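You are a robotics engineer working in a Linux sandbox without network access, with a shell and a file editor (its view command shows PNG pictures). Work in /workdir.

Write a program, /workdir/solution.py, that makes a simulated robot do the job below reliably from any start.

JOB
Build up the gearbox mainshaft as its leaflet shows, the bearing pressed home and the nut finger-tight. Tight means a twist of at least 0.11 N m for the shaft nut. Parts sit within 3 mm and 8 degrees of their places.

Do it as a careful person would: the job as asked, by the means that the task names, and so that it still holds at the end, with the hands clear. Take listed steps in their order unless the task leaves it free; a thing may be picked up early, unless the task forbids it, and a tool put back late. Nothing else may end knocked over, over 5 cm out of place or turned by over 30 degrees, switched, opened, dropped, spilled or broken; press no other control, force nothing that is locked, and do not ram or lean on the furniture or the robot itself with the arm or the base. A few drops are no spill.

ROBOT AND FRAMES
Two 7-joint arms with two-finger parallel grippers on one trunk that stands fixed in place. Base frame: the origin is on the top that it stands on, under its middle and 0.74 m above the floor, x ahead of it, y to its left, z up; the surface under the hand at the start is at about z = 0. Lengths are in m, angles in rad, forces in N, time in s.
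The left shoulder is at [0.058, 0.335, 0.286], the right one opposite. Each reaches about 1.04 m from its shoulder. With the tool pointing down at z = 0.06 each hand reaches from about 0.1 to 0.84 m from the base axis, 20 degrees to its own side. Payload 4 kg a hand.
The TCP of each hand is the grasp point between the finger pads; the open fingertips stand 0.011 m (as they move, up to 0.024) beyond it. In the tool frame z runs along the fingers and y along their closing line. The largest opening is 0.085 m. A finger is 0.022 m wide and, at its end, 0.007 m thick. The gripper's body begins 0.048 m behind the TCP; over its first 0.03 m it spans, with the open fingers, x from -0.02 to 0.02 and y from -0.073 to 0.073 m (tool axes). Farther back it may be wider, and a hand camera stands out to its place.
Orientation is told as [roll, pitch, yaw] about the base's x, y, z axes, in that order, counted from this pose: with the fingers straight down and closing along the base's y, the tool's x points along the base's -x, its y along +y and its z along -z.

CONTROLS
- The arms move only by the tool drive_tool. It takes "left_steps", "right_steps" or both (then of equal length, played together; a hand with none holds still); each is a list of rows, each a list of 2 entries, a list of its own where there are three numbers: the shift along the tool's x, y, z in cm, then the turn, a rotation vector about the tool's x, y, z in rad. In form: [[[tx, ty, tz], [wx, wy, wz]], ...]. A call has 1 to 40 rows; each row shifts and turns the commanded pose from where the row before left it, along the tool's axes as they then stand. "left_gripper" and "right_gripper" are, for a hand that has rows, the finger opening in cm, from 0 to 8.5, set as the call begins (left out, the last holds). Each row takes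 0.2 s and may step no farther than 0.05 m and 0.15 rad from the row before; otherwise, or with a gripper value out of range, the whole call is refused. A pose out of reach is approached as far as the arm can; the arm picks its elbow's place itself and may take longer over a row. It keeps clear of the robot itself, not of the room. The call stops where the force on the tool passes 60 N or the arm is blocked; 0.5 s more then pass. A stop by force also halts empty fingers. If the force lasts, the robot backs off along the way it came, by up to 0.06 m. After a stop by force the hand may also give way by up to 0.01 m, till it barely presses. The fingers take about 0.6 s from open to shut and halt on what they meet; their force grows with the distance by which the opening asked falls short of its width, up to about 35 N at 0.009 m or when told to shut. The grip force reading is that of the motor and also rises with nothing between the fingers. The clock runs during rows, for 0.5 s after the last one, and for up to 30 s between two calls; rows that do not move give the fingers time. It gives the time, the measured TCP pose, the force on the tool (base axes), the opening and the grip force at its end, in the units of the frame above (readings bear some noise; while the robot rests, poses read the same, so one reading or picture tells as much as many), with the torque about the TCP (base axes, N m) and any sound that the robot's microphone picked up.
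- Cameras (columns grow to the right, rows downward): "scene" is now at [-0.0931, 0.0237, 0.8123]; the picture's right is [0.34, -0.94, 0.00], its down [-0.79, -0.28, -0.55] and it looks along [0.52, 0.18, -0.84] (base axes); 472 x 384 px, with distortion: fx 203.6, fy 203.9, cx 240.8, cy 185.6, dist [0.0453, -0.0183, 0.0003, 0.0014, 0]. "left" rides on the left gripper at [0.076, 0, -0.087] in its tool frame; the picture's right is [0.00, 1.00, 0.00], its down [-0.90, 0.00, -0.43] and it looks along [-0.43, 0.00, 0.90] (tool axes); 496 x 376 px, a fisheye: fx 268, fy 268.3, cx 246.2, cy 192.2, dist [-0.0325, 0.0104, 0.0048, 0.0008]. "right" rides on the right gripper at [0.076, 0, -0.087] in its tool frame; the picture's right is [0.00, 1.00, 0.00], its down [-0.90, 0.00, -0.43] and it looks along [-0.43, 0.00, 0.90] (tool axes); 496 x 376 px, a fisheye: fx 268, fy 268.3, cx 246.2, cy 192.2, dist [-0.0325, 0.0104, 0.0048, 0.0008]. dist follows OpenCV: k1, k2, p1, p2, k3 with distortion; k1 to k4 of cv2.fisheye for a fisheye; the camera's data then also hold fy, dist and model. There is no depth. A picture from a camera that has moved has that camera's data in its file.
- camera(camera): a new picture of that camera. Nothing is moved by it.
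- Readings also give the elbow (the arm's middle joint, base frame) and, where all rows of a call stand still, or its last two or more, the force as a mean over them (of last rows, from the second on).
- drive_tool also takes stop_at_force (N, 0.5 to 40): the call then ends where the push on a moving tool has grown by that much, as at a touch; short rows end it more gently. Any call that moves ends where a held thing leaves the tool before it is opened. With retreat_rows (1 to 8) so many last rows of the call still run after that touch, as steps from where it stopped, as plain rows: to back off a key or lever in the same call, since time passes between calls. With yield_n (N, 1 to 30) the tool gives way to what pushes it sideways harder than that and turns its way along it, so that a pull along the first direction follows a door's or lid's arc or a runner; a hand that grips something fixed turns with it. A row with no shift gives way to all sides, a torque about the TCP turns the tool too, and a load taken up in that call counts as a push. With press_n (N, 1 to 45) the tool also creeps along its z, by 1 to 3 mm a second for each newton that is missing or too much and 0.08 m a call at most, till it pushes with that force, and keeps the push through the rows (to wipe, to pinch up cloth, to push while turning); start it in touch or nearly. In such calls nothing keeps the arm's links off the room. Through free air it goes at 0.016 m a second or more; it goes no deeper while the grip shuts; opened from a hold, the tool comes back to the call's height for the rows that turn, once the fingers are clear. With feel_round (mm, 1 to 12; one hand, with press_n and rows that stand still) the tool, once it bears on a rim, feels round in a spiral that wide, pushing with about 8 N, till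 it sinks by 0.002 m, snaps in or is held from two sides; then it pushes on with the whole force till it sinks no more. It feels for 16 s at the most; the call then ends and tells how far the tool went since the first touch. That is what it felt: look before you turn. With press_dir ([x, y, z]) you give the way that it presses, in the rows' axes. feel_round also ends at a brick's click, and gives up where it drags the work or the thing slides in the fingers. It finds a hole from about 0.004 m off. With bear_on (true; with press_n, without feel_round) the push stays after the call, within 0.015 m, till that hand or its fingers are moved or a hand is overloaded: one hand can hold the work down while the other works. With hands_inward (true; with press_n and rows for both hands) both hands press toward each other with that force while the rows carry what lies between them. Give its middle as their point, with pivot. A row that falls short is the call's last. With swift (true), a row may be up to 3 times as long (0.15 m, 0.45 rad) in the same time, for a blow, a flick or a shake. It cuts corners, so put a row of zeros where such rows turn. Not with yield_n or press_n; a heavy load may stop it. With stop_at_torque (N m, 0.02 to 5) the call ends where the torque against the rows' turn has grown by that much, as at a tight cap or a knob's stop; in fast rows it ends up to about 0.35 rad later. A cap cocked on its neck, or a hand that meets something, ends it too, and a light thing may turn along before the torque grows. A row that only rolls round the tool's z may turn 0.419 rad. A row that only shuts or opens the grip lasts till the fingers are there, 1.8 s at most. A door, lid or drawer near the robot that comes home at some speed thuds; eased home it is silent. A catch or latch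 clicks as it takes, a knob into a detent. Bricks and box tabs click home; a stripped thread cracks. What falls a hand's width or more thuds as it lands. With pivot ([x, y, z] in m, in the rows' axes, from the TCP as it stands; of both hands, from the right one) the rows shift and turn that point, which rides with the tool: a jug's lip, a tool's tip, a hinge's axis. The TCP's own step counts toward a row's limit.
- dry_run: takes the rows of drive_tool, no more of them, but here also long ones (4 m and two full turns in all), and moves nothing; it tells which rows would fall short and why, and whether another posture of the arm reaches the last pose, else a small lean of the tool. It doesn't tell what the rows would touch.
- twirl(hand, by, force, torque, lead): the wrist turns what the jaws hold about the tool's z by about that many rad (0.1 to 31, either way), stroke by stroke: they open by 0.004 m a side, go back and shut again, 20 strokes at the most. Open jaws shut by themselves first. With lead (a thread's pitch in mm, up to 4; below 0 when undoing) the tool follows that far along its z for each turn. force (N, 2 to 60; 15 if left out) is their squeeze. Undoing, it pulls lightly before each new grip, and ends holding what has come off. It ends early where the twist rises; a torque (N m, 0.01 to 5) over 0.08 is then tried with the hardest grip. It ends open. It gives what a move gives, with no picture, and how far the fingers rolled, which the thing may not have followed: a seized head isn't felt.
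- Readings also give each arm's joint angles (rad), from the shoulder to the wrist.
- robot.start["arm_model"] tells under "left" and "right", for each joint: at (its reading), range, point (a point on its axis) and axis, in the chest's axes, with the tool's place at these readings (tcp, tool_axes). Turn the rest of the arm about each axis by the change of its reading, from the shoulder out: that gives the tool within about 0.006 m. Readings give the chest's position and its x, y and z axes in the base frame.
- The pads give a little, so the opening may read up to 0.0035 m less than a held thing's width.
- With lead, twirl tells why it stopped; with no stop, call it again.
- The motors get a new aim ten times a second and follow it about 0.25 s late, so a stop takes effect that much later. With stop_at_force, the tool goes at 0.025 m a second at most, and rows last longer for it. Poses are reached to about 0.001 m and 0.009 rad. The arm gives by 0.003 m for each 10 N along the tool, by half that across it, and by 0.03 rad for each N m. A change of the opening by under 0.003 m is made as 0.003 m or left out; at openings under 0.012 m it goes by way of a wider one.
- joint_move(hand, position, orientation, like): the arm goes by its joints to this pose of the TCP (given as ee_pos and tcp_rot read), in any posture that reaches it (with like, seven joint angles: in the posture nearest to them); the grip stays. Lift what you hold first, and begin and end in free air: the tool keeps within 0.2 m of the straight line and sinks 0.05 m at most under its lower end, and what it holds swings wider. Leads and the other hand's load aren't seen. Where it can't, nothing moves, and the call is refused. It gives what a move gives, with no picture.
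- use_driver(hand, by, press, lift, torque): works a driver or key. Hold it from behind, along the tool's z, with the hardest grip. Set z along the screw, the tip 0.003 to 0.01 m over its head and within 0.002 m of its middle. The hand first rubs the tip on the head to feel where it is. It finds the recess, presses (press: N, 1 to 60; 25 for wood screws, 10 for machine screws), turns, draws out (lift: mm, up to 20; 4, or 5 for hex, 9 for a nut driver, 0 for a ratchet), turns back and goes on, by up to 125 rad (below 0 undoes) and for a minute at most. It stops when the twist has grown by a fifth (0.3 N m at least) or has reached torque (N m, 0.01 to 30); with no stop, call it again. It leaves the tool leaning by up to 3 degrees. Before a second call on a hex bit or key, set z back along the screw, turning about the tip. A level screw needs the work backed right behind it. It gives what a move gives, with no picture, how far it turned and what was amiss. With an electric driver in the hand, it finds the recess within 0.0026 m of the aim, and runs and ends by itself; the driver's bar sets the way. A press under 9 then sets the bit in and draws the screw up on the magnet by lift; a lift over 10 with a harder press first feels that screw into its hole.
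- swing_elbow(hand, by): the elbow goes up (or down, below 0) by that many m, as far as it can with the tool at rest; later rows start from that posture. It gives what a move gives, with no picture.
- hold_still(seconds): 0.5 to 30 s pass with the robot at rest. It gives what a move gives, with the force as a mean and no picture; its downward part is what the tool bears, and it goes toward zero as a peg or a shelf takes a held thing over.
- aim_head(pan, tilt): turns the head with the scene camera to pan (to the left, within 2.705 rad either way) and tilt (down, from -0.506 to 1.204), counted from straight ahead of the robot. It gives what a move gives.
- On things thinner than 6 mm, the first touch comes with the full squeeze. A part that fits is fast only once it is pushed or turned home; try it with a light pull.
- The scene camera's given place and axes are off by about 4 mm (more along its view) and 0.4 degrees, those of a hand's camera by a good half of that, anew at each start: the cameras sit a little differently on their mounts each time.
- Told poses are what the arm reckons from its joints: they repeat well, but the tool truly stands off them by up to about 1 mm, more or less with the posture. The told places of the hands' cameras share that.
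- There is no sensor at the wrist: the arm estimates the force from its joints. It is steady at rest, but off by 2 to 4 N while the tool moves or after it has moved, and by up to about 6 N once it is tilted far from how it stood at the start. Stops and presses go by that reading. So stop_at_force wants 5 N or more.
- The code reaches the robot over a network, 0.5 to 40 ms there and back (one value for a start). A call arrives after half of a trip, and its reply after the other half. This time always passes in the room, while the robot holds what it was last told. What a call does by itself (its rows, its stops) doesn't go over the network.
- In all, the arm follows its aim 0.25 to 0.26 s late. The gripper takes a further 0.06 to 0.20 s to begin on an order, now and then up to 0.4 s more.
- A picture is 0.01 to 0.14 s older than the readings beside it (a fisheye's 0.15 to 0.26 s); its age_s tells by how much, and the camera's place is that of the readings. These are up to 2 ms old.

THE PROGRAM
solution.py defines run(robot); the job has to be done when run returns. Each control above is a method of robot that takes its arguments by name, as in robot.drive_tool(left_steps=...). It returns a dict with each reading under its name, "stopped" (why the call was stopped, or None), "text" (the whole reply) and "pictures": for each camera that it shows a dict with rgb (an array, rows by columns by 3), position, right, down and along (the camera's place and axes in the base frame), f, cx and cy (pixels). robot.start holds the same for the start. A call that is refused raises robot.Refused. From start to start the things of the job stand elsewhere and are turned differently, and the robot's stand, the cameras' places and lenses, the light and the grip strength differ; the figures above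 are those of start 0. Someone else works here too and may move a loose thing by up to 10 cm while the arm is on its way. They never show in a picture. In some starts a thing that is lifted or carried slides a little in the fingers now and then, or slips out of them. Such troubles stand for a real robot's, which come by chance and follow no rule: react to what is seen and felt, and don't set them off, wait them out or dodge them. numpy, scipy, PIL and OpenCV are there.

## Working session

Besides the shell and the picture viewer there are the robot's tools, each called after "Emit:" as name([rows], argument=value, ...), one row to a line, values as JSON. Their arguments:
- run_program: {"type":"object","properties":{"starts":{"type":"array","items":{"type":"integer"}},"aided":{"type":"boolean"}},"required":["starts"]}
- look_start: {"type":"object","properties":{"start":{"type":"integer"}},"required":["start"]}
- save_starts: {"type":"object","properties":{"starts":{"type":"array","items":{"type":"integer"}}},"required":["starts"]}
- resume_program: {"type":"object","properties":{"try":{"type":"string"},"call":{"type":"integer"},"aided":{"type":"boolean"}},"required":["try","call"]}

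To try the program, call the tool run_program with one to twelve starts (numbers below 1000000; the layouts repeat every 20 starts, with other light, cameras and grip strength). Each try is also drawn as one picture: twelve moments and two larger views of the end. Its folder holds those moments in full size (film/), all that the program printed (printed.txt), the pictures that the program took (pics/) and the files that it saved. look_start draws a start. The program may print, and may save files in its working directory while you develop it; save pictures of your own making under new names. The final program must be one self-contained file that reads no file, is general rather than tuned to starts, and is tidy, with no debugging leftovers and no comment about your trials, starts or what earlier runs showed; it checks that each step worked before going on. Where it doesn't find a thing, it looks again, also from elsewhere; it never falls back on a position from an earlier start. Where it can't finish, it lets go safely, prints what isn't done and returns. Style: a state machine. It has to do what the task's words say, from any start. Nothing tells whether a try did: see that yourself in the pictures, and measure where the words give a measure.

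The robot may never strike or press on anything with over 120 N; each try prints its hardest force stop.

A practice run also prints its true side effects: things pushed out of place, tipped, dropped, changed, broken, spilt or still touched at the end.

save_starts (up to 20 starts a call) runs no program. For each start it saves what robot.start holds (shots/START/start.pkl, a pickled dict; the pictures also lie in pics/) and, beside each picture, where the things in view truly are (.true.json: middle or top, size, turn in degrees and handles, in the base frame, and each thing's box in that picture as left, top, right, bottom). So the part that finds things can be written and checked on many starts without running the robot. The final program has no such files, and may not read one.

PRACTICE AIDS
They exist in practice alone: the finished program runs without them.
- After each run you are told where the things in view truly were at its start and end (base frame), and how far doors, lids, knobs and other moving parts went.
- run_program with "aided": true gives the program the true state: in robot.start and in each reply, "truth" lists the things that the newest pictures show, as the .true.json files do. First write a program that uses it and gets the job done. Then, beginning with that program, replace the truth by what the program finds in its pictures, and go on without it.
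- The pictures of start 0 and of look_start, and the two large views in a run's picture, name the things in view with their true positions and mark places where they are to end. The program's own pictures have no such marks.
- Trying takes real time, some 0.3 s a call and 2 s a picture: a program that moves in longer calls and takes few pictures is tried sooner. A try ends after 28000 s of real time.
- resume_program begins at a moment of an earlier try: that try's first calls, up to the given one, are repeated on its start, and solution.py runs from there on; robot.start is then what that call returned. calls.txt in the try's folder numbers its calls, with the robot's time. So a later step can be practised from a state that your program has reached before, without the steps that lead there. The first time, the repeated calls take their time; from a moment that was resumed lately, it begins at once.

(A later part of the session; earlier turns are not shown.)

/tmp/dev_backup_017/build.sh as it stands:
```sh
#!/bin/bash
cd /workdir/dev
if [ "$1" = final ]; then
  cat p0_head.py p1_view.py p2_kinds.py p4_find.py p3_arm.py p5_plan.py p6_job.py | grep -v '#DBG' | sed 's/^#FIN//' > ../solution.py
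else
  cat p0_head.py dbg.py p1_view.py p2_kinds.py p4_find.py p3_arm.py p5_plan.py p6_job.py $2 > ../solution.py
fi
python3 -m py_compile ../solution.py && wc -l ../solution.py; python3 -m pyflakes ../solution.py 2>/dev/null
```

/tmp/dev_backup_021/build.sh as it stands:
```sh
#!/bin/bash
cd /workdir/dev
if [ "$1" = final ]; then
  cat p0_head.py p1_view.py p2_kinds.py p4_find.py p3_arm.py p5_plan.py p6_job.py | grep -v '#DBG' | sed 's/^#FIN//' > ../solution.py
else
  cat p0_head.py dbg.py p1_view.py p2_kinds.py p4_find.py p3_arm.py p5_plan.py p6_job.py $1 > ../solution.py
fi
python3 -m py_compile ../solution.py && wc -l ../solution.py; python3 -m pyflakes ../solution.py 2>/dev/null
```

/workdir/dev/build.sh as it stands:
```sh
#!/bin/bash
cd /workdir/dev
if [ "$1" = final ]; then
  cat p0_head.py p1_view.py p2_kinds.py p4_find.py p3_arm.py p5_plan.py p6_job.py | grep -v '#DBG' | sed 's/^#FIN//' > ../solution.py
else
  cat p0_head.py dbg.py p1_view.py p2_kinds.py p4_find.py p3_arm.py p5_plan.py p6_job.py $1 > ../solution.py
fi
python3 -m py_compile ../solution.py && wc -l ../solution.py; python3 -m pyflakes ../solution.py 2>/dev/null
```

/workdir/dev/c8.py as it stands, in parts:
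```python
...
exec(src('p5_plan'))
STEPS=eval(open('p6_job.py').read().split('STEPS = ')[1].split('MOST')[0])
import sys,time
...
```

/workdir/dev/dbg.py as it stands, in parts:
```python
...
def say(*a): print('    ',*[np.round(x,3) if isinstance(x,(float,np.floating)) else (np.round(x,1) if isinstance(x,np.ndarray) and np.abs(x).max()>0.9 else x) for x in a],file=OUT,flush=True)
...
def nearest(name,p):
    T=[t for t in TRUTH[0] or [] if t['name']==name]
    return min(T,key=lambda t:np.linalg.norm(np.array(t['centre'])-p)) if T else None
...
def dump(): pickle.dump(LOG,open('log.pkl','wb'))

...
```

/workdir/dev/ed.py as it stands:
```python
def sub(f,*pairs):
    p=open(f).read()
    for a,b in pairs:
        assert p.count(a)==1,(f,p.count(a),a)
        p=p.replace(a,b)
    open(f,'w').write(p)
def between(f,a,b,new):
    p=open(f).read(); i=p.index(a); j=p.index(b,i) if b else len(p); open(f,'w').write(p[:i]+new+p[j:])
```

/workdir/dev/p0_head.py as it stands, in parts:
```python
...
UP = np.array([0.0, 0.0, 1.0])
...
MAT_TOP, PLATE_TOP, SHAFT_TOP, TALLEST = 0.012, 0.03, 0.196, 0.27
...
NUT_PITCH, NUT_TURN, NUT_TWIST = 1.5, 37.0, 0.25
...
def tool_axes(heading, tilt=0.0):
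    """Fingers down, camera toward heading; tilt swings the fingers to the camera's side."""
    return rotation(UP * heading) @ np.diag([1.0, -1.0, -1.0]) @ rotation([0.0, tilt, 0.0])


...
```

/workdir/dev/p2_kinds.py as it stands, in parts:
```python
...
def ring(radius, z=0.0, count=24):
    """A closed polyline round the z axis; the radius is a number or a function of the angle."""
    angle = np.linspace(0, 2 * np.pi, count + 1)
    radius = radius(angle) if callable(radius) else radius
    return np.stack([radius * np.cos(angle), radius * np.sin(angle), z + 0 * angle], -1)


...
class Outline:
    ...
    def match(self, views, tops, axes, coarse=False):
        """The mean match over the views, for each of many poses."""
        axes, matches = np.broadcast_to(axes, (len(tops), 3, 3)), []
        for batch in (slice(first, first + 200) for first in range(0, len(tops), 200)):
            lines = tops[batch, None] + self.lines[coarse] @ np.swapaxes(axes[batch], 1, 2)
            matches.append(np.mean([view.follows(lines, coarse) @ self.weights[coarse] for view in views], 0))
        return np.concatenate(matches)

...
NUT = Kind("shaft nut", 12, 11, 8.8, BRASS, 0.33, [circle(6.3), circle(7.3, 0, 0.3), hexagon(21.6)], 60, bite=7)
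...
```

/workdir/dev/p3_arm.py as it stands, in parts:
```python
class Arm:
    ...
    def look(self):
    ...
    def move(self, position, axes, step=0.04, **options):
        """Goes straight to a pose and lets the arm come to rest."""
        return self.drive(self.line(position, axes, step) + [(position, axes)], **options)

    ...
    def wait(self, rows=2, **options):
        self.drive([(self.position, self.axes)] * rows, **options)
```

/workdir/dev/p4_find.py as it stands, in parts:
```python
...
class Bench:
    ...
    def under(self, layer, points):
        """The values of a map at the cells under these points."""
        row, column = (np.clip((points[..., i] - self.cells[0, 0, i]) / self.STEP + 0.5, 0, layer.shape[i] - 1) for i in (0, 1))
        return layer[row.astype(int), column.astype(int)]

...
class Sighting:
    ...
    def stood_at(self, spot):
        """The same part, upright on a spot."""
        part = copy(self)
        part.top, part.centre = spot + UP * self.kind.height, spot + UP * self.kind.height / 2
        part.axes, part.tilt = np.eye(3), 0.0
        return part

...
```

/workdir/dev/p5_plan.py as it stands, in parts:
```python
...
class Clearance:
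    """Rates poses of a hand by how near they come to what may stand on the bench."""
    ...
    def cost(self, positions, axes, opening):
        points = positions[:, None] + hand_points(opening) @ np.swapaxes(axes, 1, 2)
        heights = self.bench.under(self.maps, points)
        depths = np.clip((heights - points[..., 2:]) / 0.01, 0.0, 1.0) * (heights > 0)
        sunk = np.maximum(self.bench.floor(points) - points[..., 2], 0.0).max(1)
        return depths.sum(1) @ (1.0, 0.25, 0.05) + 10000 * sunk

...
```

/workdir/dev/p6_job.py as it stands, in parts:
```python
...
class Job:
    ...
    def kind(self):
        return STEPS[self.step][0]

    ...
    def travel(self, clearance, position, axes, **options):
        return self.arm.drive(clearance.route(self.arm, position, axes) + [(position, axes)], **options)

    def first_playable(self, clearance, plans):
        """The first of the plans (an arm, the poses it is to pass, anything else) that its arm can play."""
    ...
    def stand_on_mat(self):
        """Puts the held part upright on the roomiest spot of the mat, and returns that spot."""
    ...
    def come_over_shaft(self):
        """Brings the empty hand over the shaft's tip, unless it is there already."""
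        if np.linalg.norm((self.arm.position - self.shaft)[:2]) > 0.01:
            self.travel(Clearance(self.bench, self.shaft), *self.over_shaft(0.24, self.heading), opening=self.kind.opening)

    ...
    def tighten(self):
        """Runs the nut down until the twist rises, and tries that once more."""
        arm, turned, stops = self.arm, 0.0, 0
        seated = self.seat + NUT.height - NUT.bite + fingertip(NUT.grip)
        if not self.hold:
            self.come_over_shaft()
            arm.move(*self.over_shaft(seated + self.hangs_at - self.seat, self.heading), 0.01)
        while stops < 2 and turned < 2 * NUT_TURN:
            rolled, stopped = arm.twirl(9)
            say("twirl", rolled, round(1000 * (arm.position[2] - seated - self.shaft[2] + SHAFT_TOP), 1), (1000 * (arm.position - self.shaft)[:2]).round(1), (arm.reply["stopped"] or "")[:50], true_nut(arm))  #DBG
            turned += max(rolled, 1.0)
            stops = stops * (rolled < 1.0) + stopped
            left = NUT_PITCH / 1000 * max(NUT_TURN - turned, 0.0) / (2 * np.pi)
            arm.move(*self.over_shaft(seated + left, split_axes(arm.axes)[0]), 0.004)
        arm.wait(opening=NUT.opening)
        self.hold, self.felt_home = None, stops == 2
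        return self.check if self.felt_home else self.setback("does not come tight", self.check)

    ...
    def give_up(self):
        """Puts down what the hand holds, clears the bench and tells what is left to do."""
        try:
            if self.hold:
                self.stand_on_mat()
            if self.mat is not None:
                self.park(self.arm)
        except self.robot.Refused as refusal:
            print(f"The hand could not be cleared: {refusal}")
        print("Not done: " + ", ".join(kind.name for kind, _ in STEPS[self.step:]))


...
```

```bash
cd /workdir/dev; cat > e1.py <<'EOF'
from ed import *
sub('p6_job.py',('''        if not self.hold:
            self.come_over_shaft()
''','''        if self.hold:
            arm.wait(3, press_n=8, feel_round=3)
            say("felt round", round(1000 * (arm.position[2] - seated - self.shaft[2] + SHAFT_TOP), 1), arm.reply["stopped"])  #DBG
        else:
            self.come_over_shaft()
'''),
('''        while stops < 2 and turned < 2 * NUT_TURN:''','''        while stops < 2 and turned < 2 * NUT_TURN and arm.opening > NUT.grip / 2:'''))
EOF
python3 e1.py; cat > w5.py <<'EOF'
import glob,re,numpy as np
A=[]
for f in sorted(glob.glob('/workdir/runs/0[12]*/debug.txt')):
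    k=''
    for l in open(f):
        if l.startswith('['): k=l.split(']')[0]
        m=re.match(r'\s+hand (\S+) change \[(.*?)\] \[(.*?)\] true-new \[(.*?)\] tilt (\S+)',l)
        if m:
            c,t=np.array(m[2].split(),float),np.array(m[4].split(),float); A.append(c+t)
            if np.abs(c+t).max()>2.2 or float(m[5])>3: print(f[14:26],k,c,m[3],'true',(c+t).round(1),m[5])
print(len(A),np.std(A,0))
EOF
python3 w5.py; grep -h -B7 "slipped" ../runs/02[345]*/debug.txt | grep "^\[\|closed\|SETB" | cut -c1-90 | awk '/^\[/{s=$0} /closed/{c=$0} /SETB/{print s, c}' | head -30
```

```text
018_start60/ [6 bronze bush [-0.6  0.5 -2.9] 2.8 0.  true [-0.1  0.2 -2.9] 0
018_start63/ [8 small splined gear [0.6 0.1 2.3]  0.1 -0.1 true [ 0.8 -0.1  3.8] 0
018_start63/ [10 ball bearing [-0.1  0.3 -0.3] 0.7 0.  true [ 0.6 -0.9 -0.3] 180
018_start66/ [2 large golden gear [ 0.3  0.1 -0.6] 1.2 0.7 true [-0.6  0.5  2.3] 1
018_start67/ [6 bronze bush [-0.5 -0.2 -0.9] 1.5 0.  true [ 0.8  0.1 -1.8] 180
018_start68/ [12 shaft nut [-0.3  0.7 -2.2] 1.1 3.6 true [-0.1 -0.6 -2.7] 0
019_start82/ [12 shaft nut [-0.  -0.1  1.4] 1. 2. true [ 2.3  0.2 -1.6] 0
019_start83/ [1 bronze bush [-0.4  0.3 -1.7] 1.2 0.  true [ 0.3  0.5 -2.3] 1
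019_start83/ [3 thrust collar [-0.1 -0.2 -0.2] 0.6 0.  true [-0.7  1.1  0.6] 180
019_start83/ [4 double sliding gear [ 0.2 -0.   5.9] 0.2 0.  true [0.5 1.2 5.4] 0
019_start89/ [0 thrust collar [-0.3 -0.  -3.1] 1. 0. true [-0.2 -0.2 -2.6] 0
019_start96/ [11 seal sleeve [ 0.4  0.  -0.9] 1.4 0.  true [ 1.5  0.3 -2.7] 0
023_start124 [0 thrust collar [-0.3 -0.2  0.1] -0.8  0.  true [-0.4  0.2 -2. ] 15
023_start131 [10 ball bearing [ 0.5 -0.  -2.7] 1.8 0.  true [ 1.6 -0.2 -4.8] 1
023_start135 [1 bronze bush [-0.2 -0.   1.6] -2.2  0.  true [-1.9  0.1  3.4] 0
024_start144 [0 thrust collar [ 0.3 -0.3 -2. ] 1.4 0.  true [ 1.4 -0.4 -2.5] 1
024_start144 [2 large golden gear [ 0.  -0.2  5. ] -0.9 -1.5 true [0.2 0.2 5.5] 0
024_start158 [4 double sliding gear [ 0.2 -0.   5. ] 1.4 7.3 true [0.  0.2 5.1] 0
024_start158 [8 small splined gear [0.4 0.  3.8]  0.8 -0.1 true [ 0.5 -0.2  4.1] 0
025_start160 [6 bronze bush [-2.1  0.3 -3. ] -1.  0. true [-1.4  0.1 -2.8] 1
025_start163 [8 small splined gear [ 1.5 -0.1  3. ] 0.9 0.1 true [2.2 0.2 3. ] 0
025_start166 [9 thrust collar [-0.3 -0.2 -0.8] 0.7 0.  true [ 0.2 -0.3 -2.4] 0
025_start167 [6 bronze bush [-0.5 -0.2 -0.5] 1.8 0.  true [ 0.7 -0.3 -1.7] 180
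406 [0.62564233 0.41081684 1.09018151]
[0 thrust collar] thread t=85 real=90 pic=12 
[4 double sliding gear] recover t=301 real=335 pic=34      closed 0.042 off [-0.092 -0.415 -0.088] hold [ 1.2 -0.  13.2] -0.6
[5 thrust collar] recover t=540 real=2450 pic=55      closed 0.031 off [-0.204 -0.544  0.21 ] hold [ 0.  -0.  18.6] 0.002
[4 double sliding gear] recover t=329 real=380 pic=41      closed 0.04 off [-0.107 -0.06   0.463] hold [0.1 0.  9.8] -0.002
[5 thrust collar] recover t=418 real=338 pic=45 mem=326      closed 0.031 off [ 0.205  0.095 -0.26 ] hold [-0.1  0.  18.2] -0.005
[8 small splined gear] recover t=467 real=357 pic=56 mem=324      closed 0.038 off [-0.002 -0.214 -0.123] hold [ 4.7 -0.  10.7] -0.204
[8 small splined gear] recover t=568 real=424 pic=68 mem=373      closed 0.036 off [ 0.776 -0.019 -0.048] hold [-0.  -0.   9.7] 0.005
[8 small splined gear] recover t=616 real=468 pic=86 mem=349      closed 0.038 off [ 0.228  0.712 -0.199] hold [0.2 0.  9.6] -0.0
[6 bronze bush] recover t=412 real=322 pic=56 mem=361      closed 0.025 off [ 0.281  0.195 -0.172] hold [ 0.3 -0.  10.7] -0.005
[10 ball bearing] recover t=661 real=511 pic=88 mem=385      closed 0.042 off [-0.123  0.416 -0.684] hold [-0.1  0.  11.6] 0.002
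[9 thrust collar] recover t=548 real=473 pic=62 mem=330      closed 0.031 off [-0.052  0.47   0.601] hold [ 0.4  0.  19. ] -0.003
[5 thrust collar] recover t=248 real=214 pic=35 mem=315      closed 0.031 off [ 0.494  0.585 -0.296] hold [-0.6  0.  18.1] 0.007
```

```bash
cd /workdir/dev; cat t_odd.py; grep -v SLID ../runs/023_start121/debug.txt | tail -22 | cut -c1-170;  grep -v SLID ../runs/023_start133/debug.txt | tail -8 | cut -c1-170
```

```text
class Fake:
    pass


def run(robot):
    job = Job(robot); JOB[0] = job
    rnd = np.random.default_rng(int(abs(robot.start['pictures']['scene']['f'] * 1e4)) % 100000)
    try:
        job.find_mat(); NOW['state'] = 'survey0'; job.survey()
        truth = {}
        for e in LOG:
            for t in e['truth']: truth[t['name'], tuple(np.round(t['centre'], 2))] = t
        KN = {k.name: k for k in KINDS}
        parts = [t for t in truth.values() if t['name'] in KN and t['tilt'] < 3 and job.bench.off_mat(np.array(t['centre'])) < 0 and min(np.linalg.norm((t['centre'] - a.shoulder)[:2]) for a in job.arms) > 0.24]
        seen, todo = set(), []
        for t in parts:
            if t['name'] not in seen or t['name'] == 'bronze bush': seen.add(t['name']); todo.append(t)
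        corners = list(rnd.permutation(4)); placed = []
        for t in todo:
            k = KN[t['name']]; job.step = [s[0] for s in STEPS].index(k)
            mode = {DOUBLE: rnd.choice(['lie', 'flip']), NUT: 'lie', SLEEVE: 'lie', BUSH: rnd.choice(['lie', 'lie', 'plate']), GOLDEN: rnd.choice(['flip', 'edge']), BLACK: rnd.choice(['flip', 'edge']), COLLAR: rnd.choice(['plate', 'edge']), BEARING: rnd.choice(['plate', 'edge', 'lie']), SMALL: rnd.choice(['plate', 'flip', 'lie'])}[k]
            if mode in ('plate', 'edge') and not corners: continue
            c = np.array(t['centre']); top = c + UP * k.height / 2
            part = Fake(); part.kind, part.centre = k, c
            cl = Clearance(job.bench, job.shaft, part)
            tilt = {'lie': 0.8, 'flip': 1.0}.get(mode, 0.0)
            heads = np.radians(t['yaw']) + np.arange(12) * np.pi / 6 + (np.pi / 6 if k is NUT else 0) * 0
            if k is NUT: heads = heads[::2]
            plans = []
            for h in heads:
                ax = tool_axes(h, tilt); touch = top - UP * (min(k.height - 0.001, 0.013) - 0.004 * np.sin(tilt))
                p = touch + ax @ [0.007 * (tilt > 0), 0, -fingertip(k.grip)]
                cost = sum(cl.cost((p - d * ax[:, 2])[None], ax[None], k.opening)[0] for d in (0, 0.03, 0.06))
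                plans += [(cost + 0.5 * (a is not job.arm), a, [(p - 0.06 * ax[:, 2], ax), (p, ax)]) for a in job.arms if job.works_over_shaft(a)]
            plan = job.first_playable(cl, [p[1:] for p in sorted(plans, key=lambda p: p[0]) if p[0] < 6])
            if not plan: say('skip', k.name); continue
            arm, (hov, g) = plan
            job.travel(cl, *hov, opening=k.opening); arm.move(*g, 0.01); arm.wait(opening=0.0)
            hold = Hold.after_closing(k, top, np.eye(3), arm.position, arm.axes); mid = (hold.top + hold.foot) / 2
            arm.move(g[0] + 0.06 * UP, g[1], 0.02); job.bench.clear(c, k.radius + 0.004)
            if arm.opening < 0.01: continue
            cl = Clearance(job.bench, job.shaft); plans = []
            if mode in ('lie', 'flip'):
                end = tilt - (np.pi / 2 if mode == 'lie' else 2.1)
                for spot in [c] + [c + np.r_[rnd.uniform(-0.09, 0.09, 2), 0] for _ in range(14)]:
                    if job.bench.under(cl.maps[..., 2], spot + ring(k.radius, count=8)).max() > 0 or abs(job.bench.off_mat(spot)) < k.radius + 0.01: continue
                    z = float(job.bench.floor(spot)) + (k.radius if mode == 'lie' else 0.87 * k.radius + 0.25 * k.height) + 0.002
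                    for h in rnd.uniform(0, 6.28, 8):
                        ax = tool_axes(h, end); p = np.r_[spot[:2], z] - ax @ mid
                        plans.append((cl.cost(p[None], ax[None], k.opening)[0] + rnd.uniform(), arm, [(p + 0.04 * UP, ax), (p, ax)]))
            else:
                a = corners.pop() * np.pi / 2 + rnd.uniform(-0.25, 0.25); d = np.array([np.cos(a), np.sin(a), 0])
                spot = job.shaft + d * (0.052 + 0.45 * k.radius if mode == 'edge' else max(0.044, 0.03 + k.radius))
                for h, end in ((a, -0.4), (a + np.pi, 0.4), (a, -0.55), (a + np.pi, 0.55)):
                    ax = tool_axes(h, end); p = np.r_[spot[:2], 0.03 + k.height / 2 + 0.45 * k.radius] - ax @ mid
                    plans.append((len(plans), arm, [(p - 0.05 * ax[:, 2], ax), (p, ax)]))
            plan = job.first_playable(cl, [p[1:] for p in sorted(plans, key=lambda p: p[0]) if p[0] < 6])
            hov, g = plan[1] if plan else (hov, g)
            if plan: job.travel(cl, *hov)
            arm.move(*g, 0.01); where = arm.position + arm.axes @ mid
            arm.wait(opening=k.opening); arm.move(g[0] - 0.06 * g[1][:, 2], g[1], 0.015)
            job.bench.heights[job.bench.around(where, k.radius + 0.012)] = 0.06
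            say('placed', k.name, mode, bool(plan), where); placed.append((k, where))
        NOW['state'] = 'survey1'; job.surveys = 0; job.survey(); cl = Clearance(job.bench, job.shaft)
        TRUTH[0] = sum([e['truth'] for e in LOG[-8:]], []); ts = [(k, nearest(k.name, w)) for k, w in placed]
        for k, t in ts:
            if not t: continue
            c = np.array(t['centre']); print(k.name, t['centre'], t['tilt'], end='; '); h0 = rnd.uniform(0, 6.28)
            for n, lean in enumerate((0.0, 0.6, 0.6, 0.6)):
                plans = []
                for h, tl, dist in product(np.arange(12) * np.pi / 6, (0, 0.25, 0.5), (0.14, 0.17, 0.21)):
                    d = rotation(UP * (h0 + 2.1 * n)) @ [np.sin(lean), 0, np.cos(lean)]
                    ax = tool_axes(h, tl); p = c + UP * k.height / 2 + dist * d - ax @ HAND_CAMERA
                    off = np.arccos(-d @ (ax @ HAND_CAMERA_AXES)[:, 2])
                    if off < 0.5: plans += [(12 * dist + 2 * tl + 3 * cl.cost(p[None], ax[None], 0.085)[0] + (a is not job.arm), a, [(p, ax)]) for a in job.arms]
                plan = job.first_playable(cl, [p[1:] for p in sorted(plans, key=lambda p: p[0]) if p[0] < 7])
                if plan:
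                    job.travel(cl, *plan[1][0], opening=0.085); NOW['state'] = 'close'; job.arm.look(); LOG[-1].update(t=t, n=n)
    finally:
        dump()
     grasp left [0.09  0.437 0.049] heading 0.97 tilt -0.6 lean 0.51 cost 5.1
     hover merit 0.12 [0.094 0.431 0.02 ] tilt 15 err [ 0.2  0.6 -0.3] true tilt 14
     grasp left [0.09  0.437 0.048] heading 0.98 tilt -0.6 lean 0.52 cost 5.1
[4 double sliding gear] take t=289 real=329 pic=34
     closed 0.042 off [-0.092 -0.415 -0.088] hold [ 1.2 -0.  13.2] -0.6
[4 double sliding gear] set_down t=299 real=333 pic=34
     set down [0.308 0.413 0.012]
     ! [0.196 0.476 0.251] stopped in row 8 (left hand): the held thing left the tool; the commanded pose is now the measured one ['heard: thud']
[4 double sliding gear] recover t=301 real=335 pic=34
     SETBACK slipped out of the fingers
[4 double sliding gear] survey t=302 real=335 pic=34
     stand [0.266 0.25  0.196] 0.024 0.583 [0.257 0.251 0.   ] [0.14  0.269]
[4 double sliding gear] choose t=329 real=361 pic=42
     candidates [(0.28, 1.0), (-0.19, 1.0), (-0.04, 0.6), (-0.12, 0.5), (-0.34, 1.0)]
[4 double sliding gear] inspect t=329 real=413 pic=42
     none playable 0
     SETBACK out of reach
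[4 double sliding gear] survey t=329 real=413 pic=42
     stand [0.265 0.251 0.196] -0.001 0.551 [0.257 0.251 0.   ] [0.14  0.268]
[4 double sliding gear] choose t=376 real=448 pic=50
     candidates [(0.35, 1.0), (-0.2, 1.0), (-0.21, 1.0), (-0.16, 0.7), (-0.29, 0.9)]
[4 double sliding gear] inspect t=376 real=2395 pic=50
     ! [0.323 0.309 0.25 ] stopped in row 22 (left hand): the held thing left the tool; the commanded pose is now the measured one ['heard: thud']
[4 double sliding gear] recover t=329 real=380 pic=41
     SETBACK slipped out of the fingers
[4 double sliding gear] survey t=330 real=381 pic=41
     stand [0.316 0.25  0.196] -0.017 0.468 [0.307 0.25  0.   ] [0.27 0.14]
[4 double sliding gear] choose t=355 real=410 pic=49
     candidates [(0.09, 1.0), (-0.01, 1.0), (-0.02, 1.0), (-0.07, 1.0), (-0.05, 0.8)]
[4 double sliding gear] inspect t=355 real=457 pic=49
```

```bash
cd /workdir/dev; cat > t_throw.py <<'EOF'


class Odd(Job):
    """Drops each part once, then sees whether it is recovered."""
    def __init__(self, robot):
        super().__init__(robot)
        self.rnd = np.random.default_rng(int(abs(robot.start['pictures']['scene']['f'] * 1e4)) % 100000)
        self.todo = [4, 4, 12, 4, int(self.rnd.choice([11, 8, 1]))]; self.step = self.todo.pop(0); self.thrown = False

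    def aim(self):
        arm = self.arm
        if self.thrown:
            print('RECOVERED', self.kind.name, self.setbacks); spot = self.stand_on_mat(); self.thrown = False
            if not self.todo: return self.finish
            same = self.todo[0] == self.step
            self.step, self.setbacks, self.doubted = self.todo.pop(0), 0, []
            if same and spot is not None:
                self.part = self.part.stood_at(spot); return self.inspect
            return self.survey
        cl = Clearance(self.bench, self.shaft); plans = []
        for _ in range(400):
            spot = self.mat + np.r_[self.rnd.uniform(-0.08, 0.08), self.rnd.uniform(-0.2, 0.2), self.rnd.uniform(0.07, 0.13)]
            if np.linalg.norm((spot - self.shaft)[:2]) < 0.1 or self.bench.under(cl.maps[..., 2], spot + ring(0.03)).max() > 0: continue
            ax = tool_axes(self.rnd.uniform(0, 6.28), self.rnd.choice([-1, 1]) * self.rnd.uniform(1.0, 1.5))
            if cl.cost(spot[None], ax[None], 0.085)[0] < 1: plans.append((arm, [(spot, ax)]))
        plan = self.first_playable(cl, plans)
        if plan: self.travel(cl, *plan[1][0])
        arm.wait(4, opening=0.085); self.hold = None; self.thrown = True
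        t = nearest(self.kind.name, arm.position); arm.look(); t = nearest(self.kind.name, arm.position)
        print('THROWN', self.kind.name, bool(plan), t and (t['centre'], t['tilt'])); say('THROWN', t and (t['centre'], t['tilt']))
        arm.move(arm.position + 0.08 * UP, arm.axes)
        return self.survey


def run(robot):
    try:
        Odd(robot).run()
    finally:
        dump()
EOF
./build.sh t_throw.py
```

```text
1458 ../solution.py
```

Emit:
run_program(starts=[180,182,184,186,187,189], aided=true)

```text
start 180: the program ran to its end; ended at 1330 s after 680 calls; force stops 0; side effects: none; picture: runs/028_start180/film.png
truly, at the start (base frame, m): thrust collar middle [0.46, 0.485, 0.022], turned -90.0 degrees; bronze bush middle [0.522, 0.426, 0.008], turned 58.0 degrees; large golden gear middle [0.368, 0.401, 0.019], turned -160.0 degrees; thrust collar middle [0.378, 0.475, 0.015], turned -94.0 degrees; double sliding gear middle [0.245, 0.312, 0.029], turned 92.0 degrees; thrust collar middle [0.445, 0.163, 0.015], turned -79.0 degrees; bronze bush middle [0.377, -0.068, 0.008], turned 41.0 degrees; black gear middle [0.381, 0.065, 0.019], turned -11.0 degrees; small splined gear middle [0.454, 0.229, 0.019], turned -95.0 degrees; thrust collar middle [0.459, 0.014, 0.022], turned -94.0 degrees; seal sleeve middle [0.217, 0.224, 0.017], turned 89.0 degrees; ball bearing middle [0.25, 0.151, 0.018], turned -57.0 degrees; shaft nut middle [0.274, 0.221, 0.018], turned 153.0 degrees; spark plug middle [0.487, 0.592, 0.048], turned -90.0 degrees; burnt armature middle [0.44, -0.104, 0.06], turned -90.0 degrees; carrier nut middle [0.41, 0.58, 0.006], turned -90.0 degrees
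truly, at the end (base frame, m): thrust collar middle [0.46, 0.485, 0.022], turned -90.0 degrees; bronze bush middle [0.522, 0.426, 0.008], turned 58.0 degrees; large golden gear middle [0.368, 0.401, 0.019], turned -160.0 degrees; thrust collar middle [0.378, 0.475, 0.015], turned -94.0 degrees; double sliding gear middle [0.291, 0.076, 0.036], turned -166.0 degrees; thrust collar middle [0.445, 0.163, 0.015], turned -79.0 degrees; bronze bush middle [0.377, -0.068, 0.008], turned 41.0 degrees; black gear middle [0.381, 0.065, 0.019], turned -11.0 degrees; small splined gear middle [0.454, 0.229, 0.019], turned -95.0 degrees; thrust collar middle [0.459, 0.014, 0.022], turned -94.0 degrees; seal sleeve middle [0.217, 0.224, 0.017], turned 89.0 degrees; ball bearing middle [0.25, 0.151, 0.018], turned -57.0 degrees; shaft nut middle [0.293, 0.461, 0.018], turned 120.0 degrees; starter case middle [0.355, -0.335, 0.071], turned -90.0 degrees; new armature middle [0.44, -0.176, 0.06], turned -90.0 degrees; starter motor leaflet middle [0.659, -0.335, 0.133], turned -90.0 degrees
double sliding gear: the grip is not as wide as the part
double sliding gear: has been moved
THROWN double sliding gear True ([0.343, 0.329, 0.029], 0)
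RECOVERED double sliding gear 3
THROWN double sliding gear True ([0.317, 0.127, 0.029], 0)
RECOVERED double sliding gear 0
THROWN shaft nut True ([0.366, 0.143, 0.018], 0)
RECOVERED shaft nut 1
double sliding gear: slipped out of the fingers
double sliding gear: a finger met something
double sliding gear: is not as it was seen
double sliding gear: is not as it was seen
double sliding gear: is not as it was seen
double sliding gear: something else lies there
double sliding gear: has been moved
double sliding gear: something else lies there
double sliding gear: something else lies there
double sliding gear: something else lies there
double sliding gear: something else lies there
double sliding gear: has been moved
double sliding gear: something else lies there
double sliding gear: something else lies there
double sliding gear: something else lies there
double sliding gear: something else lies there
double sliding gear: something else lies there
double sliding gear: something else lies there
double sliding gear: something else lies there
double sliding gear: something else lies there
double sliding gear: has been moved
double sliding gear: something else lies there
double sliding gear: something else lies there
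double sliding gear: something else lies there
Not done: double sliding gear, thrust collar, bronze bush, black gear, small splined gear, thrust collar, ball bearing, seal sleeve, shaft nut

start 182: the program ran to its end; ended at 751 s after 450 calls; force stops 0; side effects: none; picture: runs/028_start182/film.png
truly, at the start (base frame, m): thrust collar middle [0.385, 0.229, 0.015], turned -98.0 degrees; bronze bush middle [0.511, -0.203, 0.008], turned -94.0 degrees; large golden gear middle [0.354, 0.137, 0.019], turned -69.0 degrees; thrust collar middle [0.46, 0.173, 0.022], turned -90.0 degrees; double sliding gear middle [0.287, -0.192, 0.029], turned 77.0 degrees; thrust collar middle [0.361, -0.222, 0.015], turned -69.0 degrees; bronze bush middle [0.47, -0.07, 0.02], turned 97.0 degrees; black gear middle [0.384, -0.125, 0.019], turned -128.0 degrees; small splined gear middle [0.52, 0.115, 0.007], turned -9.0 degrees; thrust collar middle [0.46, -0.235, 0.022], turned -90.0 degrees; seal sleeve middle [0.268, 0.149, 0.017], turned -53.0 degrees; ball bearing middle [0.11, 0.052, 0.006], turned 126.0 degrees; shaft nut middle [0.484, 0.046, 0.018], turned -50.0 degrees; burnt armature middle [0.44, -0.354, 0.06], turned -90.0 degrees; gearbox mainshaft middle [0.365, 0.0, 0.104], turned -90.0 degrees; spark plug middle [0.487, 0.342, 0.048], turned -90.0 degrees
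truly, at the end (base frame, m): thrust collar middle [0.385, 0.229, 0.015], turned -98.0 degrees; bronze bush middle [0.511, -0.203, 0.008], turned -94.0 degrees; large golden gear middle [0.354, 0.137, 0.019], turned -69.0 degrees; thrust collar middle [0.46, 0.173, 0.022], turned -90.0 degrees; double sliding gear middle [0.292, -0.114, 0.029], turned 75.0 degrees; thrust collar middle [0.361, -0.222, 0.015], turned -69.0 degrees; bronze bush middle [0.47, -0.07, 0.02], turned 97.0 degrees; black gear middle [0.384, -0.125, 0.019], turned -127.0 degrees; small splined gear middle [0.308, 0.207, 0.019], turned -134.0 degrees; thrust collar middle [0.46, -0.235, 0.022], turned -90.0 degrees; seal sleeve middle [0.268, 0.149, 0.017], turned -53.0 degrees; ball bearing middle [0.11, 0.052, 0.006], turned 126.0 degrees; shaft nut middle [0.277, -0.21, 0.018], turned -90.0 degrees; starter case middle [0.355, -0.585, 0.071], turned -90.0 degrees; new armature middle [0.44, -0.426, 0.06], turned -90.0 degrees; brush plate middle [0.295, -0.455, 0.006], turned -90.0 degrees
THROWN double sliding gear True ([0.231, -0.109, 0.029], 0)
RECOVERED double sliding gear 0
THROWN double sliding gear True ([0.274, -0.006, 0.029], 0)
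RECOVERED double sliding gear 0
THROWN shaft nut True ([0.354, -0.152, 0.023], 90)
shaft nut: a finger met something
RECOVERED shaft nut 2
THROWN double sliding gear True ([0.463, 0.083, 0.029], 0)
RECOVERED double sliding gear 0
small splined gear: something else lies there
THROWN small splined gear True ([0.318, 0.23, 0.019], 0)
RECOVERED small splined gear 2
The mainshaft is built up.

start 184: the program ran to its end; ended at 833 s after 484 calls; force stops 0; side effects: none; picture: runs/028_start184/film.png
truly, at the start (base frame, m): thrust collar middle [0.264, 0.404, 0.015], turned -126.0 degrees; bronze bush middle [0.418, 0.401, 0.008], turned 45.0 degrees; large golden gear middle [0.187, 0.505, 0.019], turned 165.0 degrees; thrust collar middle [0.263, 0.469, 0.015], turned -80.0 degrees; double sliding gear middle [0.381, 0.329, 0.029], turned -134.0 degrees; thrust collar middle [0.36, 0.127, 0.022], turned -90.0 degrees; bronze bush middle [0.2, 0.412, 0.02], turned 32.0 degrees; black gear middle [0.283, 0.156, 0.019], turned -10.0 degrees; small splined gear middle [0.175, 0.102, 0.019], turned 3.0 degrees; thrust collar middle [0.36, 0.065, 0.022], turned -90.0 degrees; seal sleeve middle [0.345, 0.216, 0.017], turned 52.0 degrees; ball bearing middle [0.107, 0.417, 0.014], turned 163.0 degrees; shaft nut middle [0.191, 0.199, 0.018], turned -162.0 degrees; burnt armature middle [0.34, -0.054, 0.06], turned -90.0 degrees; new armature middle [0.34, -0.126, 0.06], turned -90.0 degrees; armature stand middle [0.34, -0.09, 0.015], turned -90.0 degrees
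truly, at the end (base frame, m): thrust collar middle [0.264, 0.404, 0.015], turned -126.0 degrees; bronze bush middle [0.418, 0.401, 0.008], turned 45.0 degrees; large golden gear middle [0.187, 0.505, 0.019], turned 165.0 degrees; thrust collar middle [0.263, 0.469, 0.015], turned -80.0 degrees; double sliding gear middle [0.245, 0.09, 0.029], turned -145.0 degrees; thrust collar middle [0.36, 0.127, 0.022], turned -90.0 degrees; bronze bush middle [0.2, 0.412, 0.02], turned 32.0 degrees; black gear middle [0.283, 0.156, 0.019], turned -10.0 degrees; small splined gear middle [0.175, 0.102, 0.019], turned 3.0 degrees; thrust collar middle [0.36, 0.065, 0.022], turned -90.0 degrees; seal sleeve middle [0.292, 0.522, 0.017], turned -26.0 degrees; ball bearing middle [0.107, 0.417, 0.014], turned 163.0 degrees; shaft nut middle [0.341, 0.409, 0.018], turned -91.0 degrees; starter motor leaflet middle [0.559, -0.285, 0.133], turned -90.0 degrees; new armature middle [0.34, -0.126, 0.06], turned -90.0 degrees; starter case middle [0.255, -0.285, 0.071], turned -90.0 degrees
THROWN double sliding gear False ([0.38, 0.33, 0.029], 0)
double sliding gear: has been moved
RECOVERED double sliding gear 1
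THROWN double sliding gear False ([0.342, 0.407, 0.029], 0)
RECOVERED double sliding gear 0
THROWN shaft nut True ([0.335, 0.38, 0.018], 0)
RECOVERED shaft nut 1
double sliding gear: sits askew in the fingers
THROWN double sliding gear False ([0.243, 0.086, 0.029], 0)
RECOVERED double sliding gear 2
THROWN seal sleeve True ([0.189, 0.2, 0.024], 90)
RECOVERED seal sleeve 1
The mainshaft is built up.

start 186: the program ran to its end; ended at 977 s after 613 calls; force stops 0; side effects: none; picture: runs/028_start186/film.png
truly, at the start (base frame, m): thrust collar middle [0.35, 0.409, 0.015], turned -83.0 degrees; bronze bush middle [0.332, 0.508, 0.008], turned 6.0 degrees; large golden gear middle [0.328, 0.338, 0.019], turned 159.0 degrees; thrust collar middle [0.41, 0.373, 0.022], turned -90.0 degrees; double sliding gear middle [0.387, 0.085, 0.029], turned -91.0 degrees; thrust collar middle [0.356, 0.004, 0.015], turned -54.0 degrees; bronze bush middle [0.469, 0.06, 0.008], turned -156.0 degrees; black gear middle [0.149, 0.153, 0.015], turned 153.0 degrees; small splined gear middle [0.151, 0.022, 0.014], turned 30.0 degrees; thrust collar middle [0.41, -0.035, 0.022], turned -90.0 degrees; seal sleeve middle [0.475, 0.347, 0.005], turned -50.0 degrees; ball bearing middle [0.189, 0.289, 0.018], turned -149.0 degrees; shaft nut middle [0.252, 0.022, 0.018], turned -83.0 degrees; spark plug middle [0.437, 0.542, 0.048], turned -90.0 degrees; burnt armature middle [0.39, -0.154, 0.06], turned -90.0 degrees; gearbox mainshaft middle [0.315, 0.2, 0.104], turned -90.0 degrees
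truly, at the end (base frame, m): thrust collar middle [0.35, 0.409, 0.015], turned -83.0 degrees; bronze bush middle [0.332, 0.508, 0.008], turned 6.0 degrees; large golden gear middle [0.328, 0.338, 0.019], turned 159.0 degrees; thrust collar middle [0.41, 0.373, 0.022], turned -90.0 degrees; double sliding gear middle [0.341, 0.079, 0.029], turned 59.0 degrees; thrust collar middle [0.356, 0.004, 0.015], turned -54.0 degrees; bronze bush middle [0.472, 0.071, 0.008], turned -146.0 degrees; black gear middle [0.149, 0.153, 0.015], turned 153.0 degrees; small splined gear middle [0.151, 0.022, 0.014], turned 30.0 degrees; thrust collar middle [0.41, -0.035, 0.022], turned -90.0 degrees; seal sleeve middle [0.475, 0.347, 0.005], turned -50.0 degrees; ball bearing middle [0.189, 0.289, 0.018], turned -149.0 degrees; shaft nut middle [0.239, 0.417, 0.023], turned -15.0 degrees; starter case middle [0.305, -0.385, 0.071], turned -90.0 degrees; starter motor leaflet middle [0.609, -0.385, 0.133], turned -90.0 degrees; new armature middle [0.39, -0.226, 0.06], turned -90.0 degrees
THROWN double sliding gear True ([0.547, -0.045, 0.017], 180)
RECOVERED double sliding gear 2
THROWN double sliding gear True ([0.333, 0.113, 0.029], 0)
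RECOVERED double sliding gear 0
THROWN shaft nut True ([0.239, 0.417, 0.023], 90)
shaft nut: a finger met something
shaft nut: is not as it was seen
shaft nut: a finger met something
shaft nut: a finger met something
shaft nut: a finger met something
shaft nut: a finger met something
shaft nut: a finger met something
shaft nut: a finger met something
shaft nut: is not as it was seen
shaft nut: its pose stays unsure
shaft nut: something else lies there
shaft nut: something else lies there
shaft nut: something else lies there
shaft nut: something else lies there
shaft nut: something else lies there
shaft nut: something else lies there
shaft nut: something else lies there
shaft nut: something else lies there
shaft nut: out of reach
shaft nut: the grip is not as wide as the part
shaft nut: something else lies there
shaft nut: something else lies there
shaft nut: something else lies there
shaft nut: something else lies there
shaft nut: something else lies there
Not done: shaft nut

start 187: the program ran to its end; ended at 1361 s after 769 calls; force stops 0; side effects: none; picture: runs/028_start187/film.png
truly, at the start (base frame, m): thrust collar middle [0.342, 0.234, 0.015], turned -116.0 degrees; bronze bush middle [0.147, 0.108, 0.013], turned -91.0 degrees; large golden gear middle [0.14, 0.174, 0.014], turned -129.0 degrees; thrust collar middle [0.308, 0.175, 0.015], turned -69.0 degrees; double sliding gear middle [0.33, -0.082, 0.029], turned -180.0 degrees; thrust collar middle [0.412, -0.068, 0.015], turned -92.0 degrees; bronze bush middle [0.482, -0.218, 0.008], turned 54.0 degrees; black gear middle [0.341, -0.17, 0.019], turned -96.0 degrees; small splined gear middle [0.222, -0.18, 0.019], turned 43.0 degrees; thrust collar middle [0.41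, -0.185, 0.022], turned -90.0 degrees; seal sleeve middle [0.228, -0.114, 0.017], turned 118.0 degrees; ball bearing middle [0.21, -0.038, 0.018], turned -7.0 degrees; shaft nut middle [0.328, -0.281, 0.006], turned 80.0 degrees; burnt armature middle [0.39, -0.304, 0.06], turned -90.0 degrees; gearbox mainshaft middle [0.315, 0.05, 0.104], turned -90.0 degrees; new armature middle [0.39, -0.376, 0.06], turned -90.0 degrees
truly, at the end (base frame, m): thrust collar middle [0.342, 0.234, 0.015], turned -116.0 degrees; bronze bush middle [0.147, 0.108, 0.013], turned -91.0 degrees; large golden gear middle [0.14, 0.174, 0.014], turned -129.0 degrees; thrust collar middle [0.308, 0.175, 0.015], turned -69.0 degrees; double sliding gear middle [0.259, 0.236, 0.029], turned 135.0 degrees; thrust collar middle [0.412, -0.068, 0.015], turned -92.0 degrees; bronze bush middle [0.482, -0.218, 0.008], turned 54.0 degrees; black gear middle [0.341, -0.17, 0.019], turned -96.0 degrees; small splined gear middle [0.222, -0.18, 0.019], turned 43.0 degrees; thrust collar middle [0.409, -0.186, 0.022], turned -122.0 degrees; seal sleeve middle [0.309, -0.089, 0.017], turned 82.0 degrees; ball bearing middle [0.207, -0.038, 0.018], turned -7.0 degrees; shaft nut middle [0.228, 0.167, 0.018], turned 60.0 degrees; starter case middle [0.305, -0.535, 0.071], turned -90.0 degrees; new armature middle [0.39, -0.376, 0.06], turned -90.0 degrees; cam carrier middle [0.305, 0.49, 0.009], turned -90.0 degrees
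THROWN double sliding gear True ([0.347, -0.08, 0.029], 180)
double sliding gear: slipped out of the fingers
RECOVERED double sliding gear 3
THROWN double sliding gear True ([0.237, -0.046, 0.035], 144)
double sliding gear: slipped out of the fingers
RECOVERED double sliding gear 3
THROWN shaft nut True ([0.218, 0.143, 0.018], 180)
RECOVERED shaft nut 0
double sliding gear: something else lies there
THROWN double sliding gear True ([0.296, 0.394, 0.02], 167)
double sliding gear: has been moved
double sliding gear: something else lies there
double sliding gear: out of reach
double sliding gear: out of reach
double sliding gear: out of this hand's reach
double sliding gear: is not as it was seen
double sliding gear: out of reach
double sliding gear: something else lies there
double sliding gear: out of this hand's reach
double sliding gear: slipped out of the fingers
RECOVERED double sliding gear 13
seal sleeve: something else lies there
seal sleeve: out of reach
THROWN seal sleeve True ([0.324, -0.093, 0.017], 180)
RECOVERED seal sleeve 2
The mainshaft is built up.

start 189: the program ran to its end; ended at 1041 s after 548 calls; force stops 0; side effects: none; picture: runs/028_start189/film.png
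truly, at the start (base frame, m): thrust collar middle [0.36, 0.485, 0.022], turned -90.0 degrees; bronze bush middle [0.116, 0.142, 0.02], turned 73.0 degrees; large golden gear middle [0.444, 0.519, 0.007], turned -109.0 degrees; thrust collar middle [0.294, 0.344, 0.015], turned -66.0 degrees; double sliding gear middle [0.149, 0.235, 0.029], turned -157.0 degrees; thrust collar middle [0.296, 0.017, 0.015], turned -88.0 degrees; bronze bush middle [0.096, 0.082, 0.008], turned 110.0 degrees; black gear middle [0.283, 0.13, 0.019], turned 133.0 degrees; small splined gear middle [0.19, 0.105, 0.019], turned 165.0 degrees; thrust collar middle [0.362, 0.103, 0.019], turned -92.0 degrees; seal sleeve middle [0.358, 0.294, 0.017], turned -44.0 degrees; ball bearing middle [0.193, 0.443, 0.018], turned 140.0 degrees; shaft nut middle [0.267, 0.438, 0.018], turned -35.0 degrees; spark plug middle [0.387, 0.592, 0.048], turned -90.0 degrees; dowel pin middle [0.387, 0.63, 0.021], turned -90.0 degrees; dowel pin middle [0.387, 0.668, 0.021], turned -90.0 degrees
truly, at the end (base frame, m): thrust collar middle [0.36, 0.485, 0.022], turned -90.0 degrees; bronze bush middle [0.116, 0.142, 0.02], turned 73.0 degrees; large golden gear middle [0.444, 0.519, 0.007], turned -109.0 degrees; thrust collar middle [0.294, 0.344, 0.015], turned -66.0 degrees; double sliding gear middle [0.296, 0.018, 0.035], turned -102.0 degrees; thrust collar middle [0.324, 0.032, 0.015], turned -71.0 degrees; bronze bush middle [0.096, 0.082, 0.008], turned 110.0 degrees; black gear middle [0.283, 0.13, 0.019], turned 133.0 degrees; small splined gear middle [0.19, 0.105, 0.019], turned 165.0 degrees; thrust collar middle [0.365, 0.103, 0.019], turned -93.0 degrees; seal sleeve middle [0.358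, 0.294, 0.017], turned -44.0 degrees; ball bearing middle [0.193, 0.443, 0.018], turned 140.0 degrees; shaft nut middle [0.267, 0.438, 0.018], turned -35.0 degrees; starter motor leaflet middle [0.559, -0.335, 0.133], turned -90.0 degrees; new armature middle [0.34, -0.176, 0.06], turned -90.0 degrees; starter case middle [0.255, -0.335, 0.071], turned -90.0 degrees
double sliding gear: something else lies there
THROWN double sliding gear True ([0.259, 0.096, 0.036], 31)
double sliding gear: out of this hand's reach
double sliding gear: something else lies there
RECOVERED double sliding gear 5
THROWN double sliding gear True ([0.24, 0.011, 0.036], 105)
double sliding gear: is not as it was seen
double sliding gear: a finger met something
double sliding gear: is not as it was seen
double sliding gear: is not as it was seen
double sliding gear: a finger met something
double sliding gear: is not as it was seen
double sliding gear: out of reach
double sliding gear: a finger met something
double sliding gear: is not as it was seen
double sliding gear: is not as it was seen
double sliding gear: out of reach
double sliding gear: something else lies there
double sliding gear: something else lies there
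double sliding gear: something else lies there
double sliding gear: something else lies there
double sliding gear: something else lies there
double sliding gear: something else lies there
double sliding gear: out of this hand's reach
double sliding gear: out of this hand's reach
double sliding gear: a finger met something
double sliding gear: is not as it was seen
double sliding gear: out of reach
double sliding gear: something else lies there
double sliding gear: a finger met something
Not done: double sliding gear, thrust collar, bronze bush, black gear, small splined gear, thrust collar, ball bearing, seal sleeve, shaft nut
```

```bash
cd /workdir; ls; ls runs | tail -20; wc -l dev/*.py
```

```text
__pycache__
dev
lsall.py
pics
runs
shots
solution.py
start0
024_start152
024_start153
024_start155
024_start157
024_start158
025_start160
025_start162
025_start163
025_start165
025_start166
025_start167
025_start179
026_start166
027_start166
028_start180
028_start182
028_start184
028_start186
028_start187
028_start189
     5 dev/a1.py
    15 dev/a2.py
    20 dev/a3.py
     9 dev/a4.py
    10 dev/b1.py
     6 dev/b2.py
    18 dev/b3.py
    24 dev/b4.py
    19 dev/b5.py
    50 dev/base.py
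    22 dev/c1.py
     6 dev/c2.py
    15 dev/c3.py
    11 dev/c4.py
    11 dev/c5.py
    18 dev/c6.py
    24 dev/c7.py
    23 dev/c8.py
    42 dev/dbg.py
    26 dev/ds.py
     7 dev/dsx.py
    10 dev/e1.py
     8 dev/ed.py
    35 dev/geo.py
    11 dev/mkclose.py
    17 dev/mont.py
    63 dev/p0_head.py
   111 dev/p1_view.py
   156 dev/p2_kinds.py
   129 dev/p3_arm.py
   264 dev/p4_find.py
   115 dev/p5_plan.py
   539 dev/p6_job.py
     8 dev/prof.py
    90 dev/t_data.py
     5 dev/t_dry.py
     9 dev/t_feel.py
    25 dev/t_look.py
    63 dev/t_mech.py
    14 dev/t_nut.py
    33 dev/t_nut2.py
    82 dev/t_odd.py
    32 dev/t_survey.py
    39 dev/t_throw.py
    37 dev/t_under.py
    14 dev/v1.py
    14 dev/w1.py
    15 dev/w2.py
    38 dev/w3.py
    14 dev/w4.py
    11 dev/w5.py
    62 dev/x1.py
    15 dev/x2.py
    16 dev/x3.py
    11 dev/x4.py
    38 dev/x5.py
    17 dev/x6.py
    28 dev/x7.py
    43 dev/x8.py
    32 dev/x9.py
     6 dev/y1.py
    32 dev/y2.py
     6 dev/z1.py
    16 dev/z10.py
     9 dev/z11.py
    25 dev/z12.py
    21 dev/z2.py
    21 dev/z3.py
    13 dev/z4.py
    25 dev/z5.py
    31 dev/z6.py
     9 dev/z7.py
     7 dev/z8.py
    12 dev/z9.py
    23 dev/zv.py
  2900 total
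```

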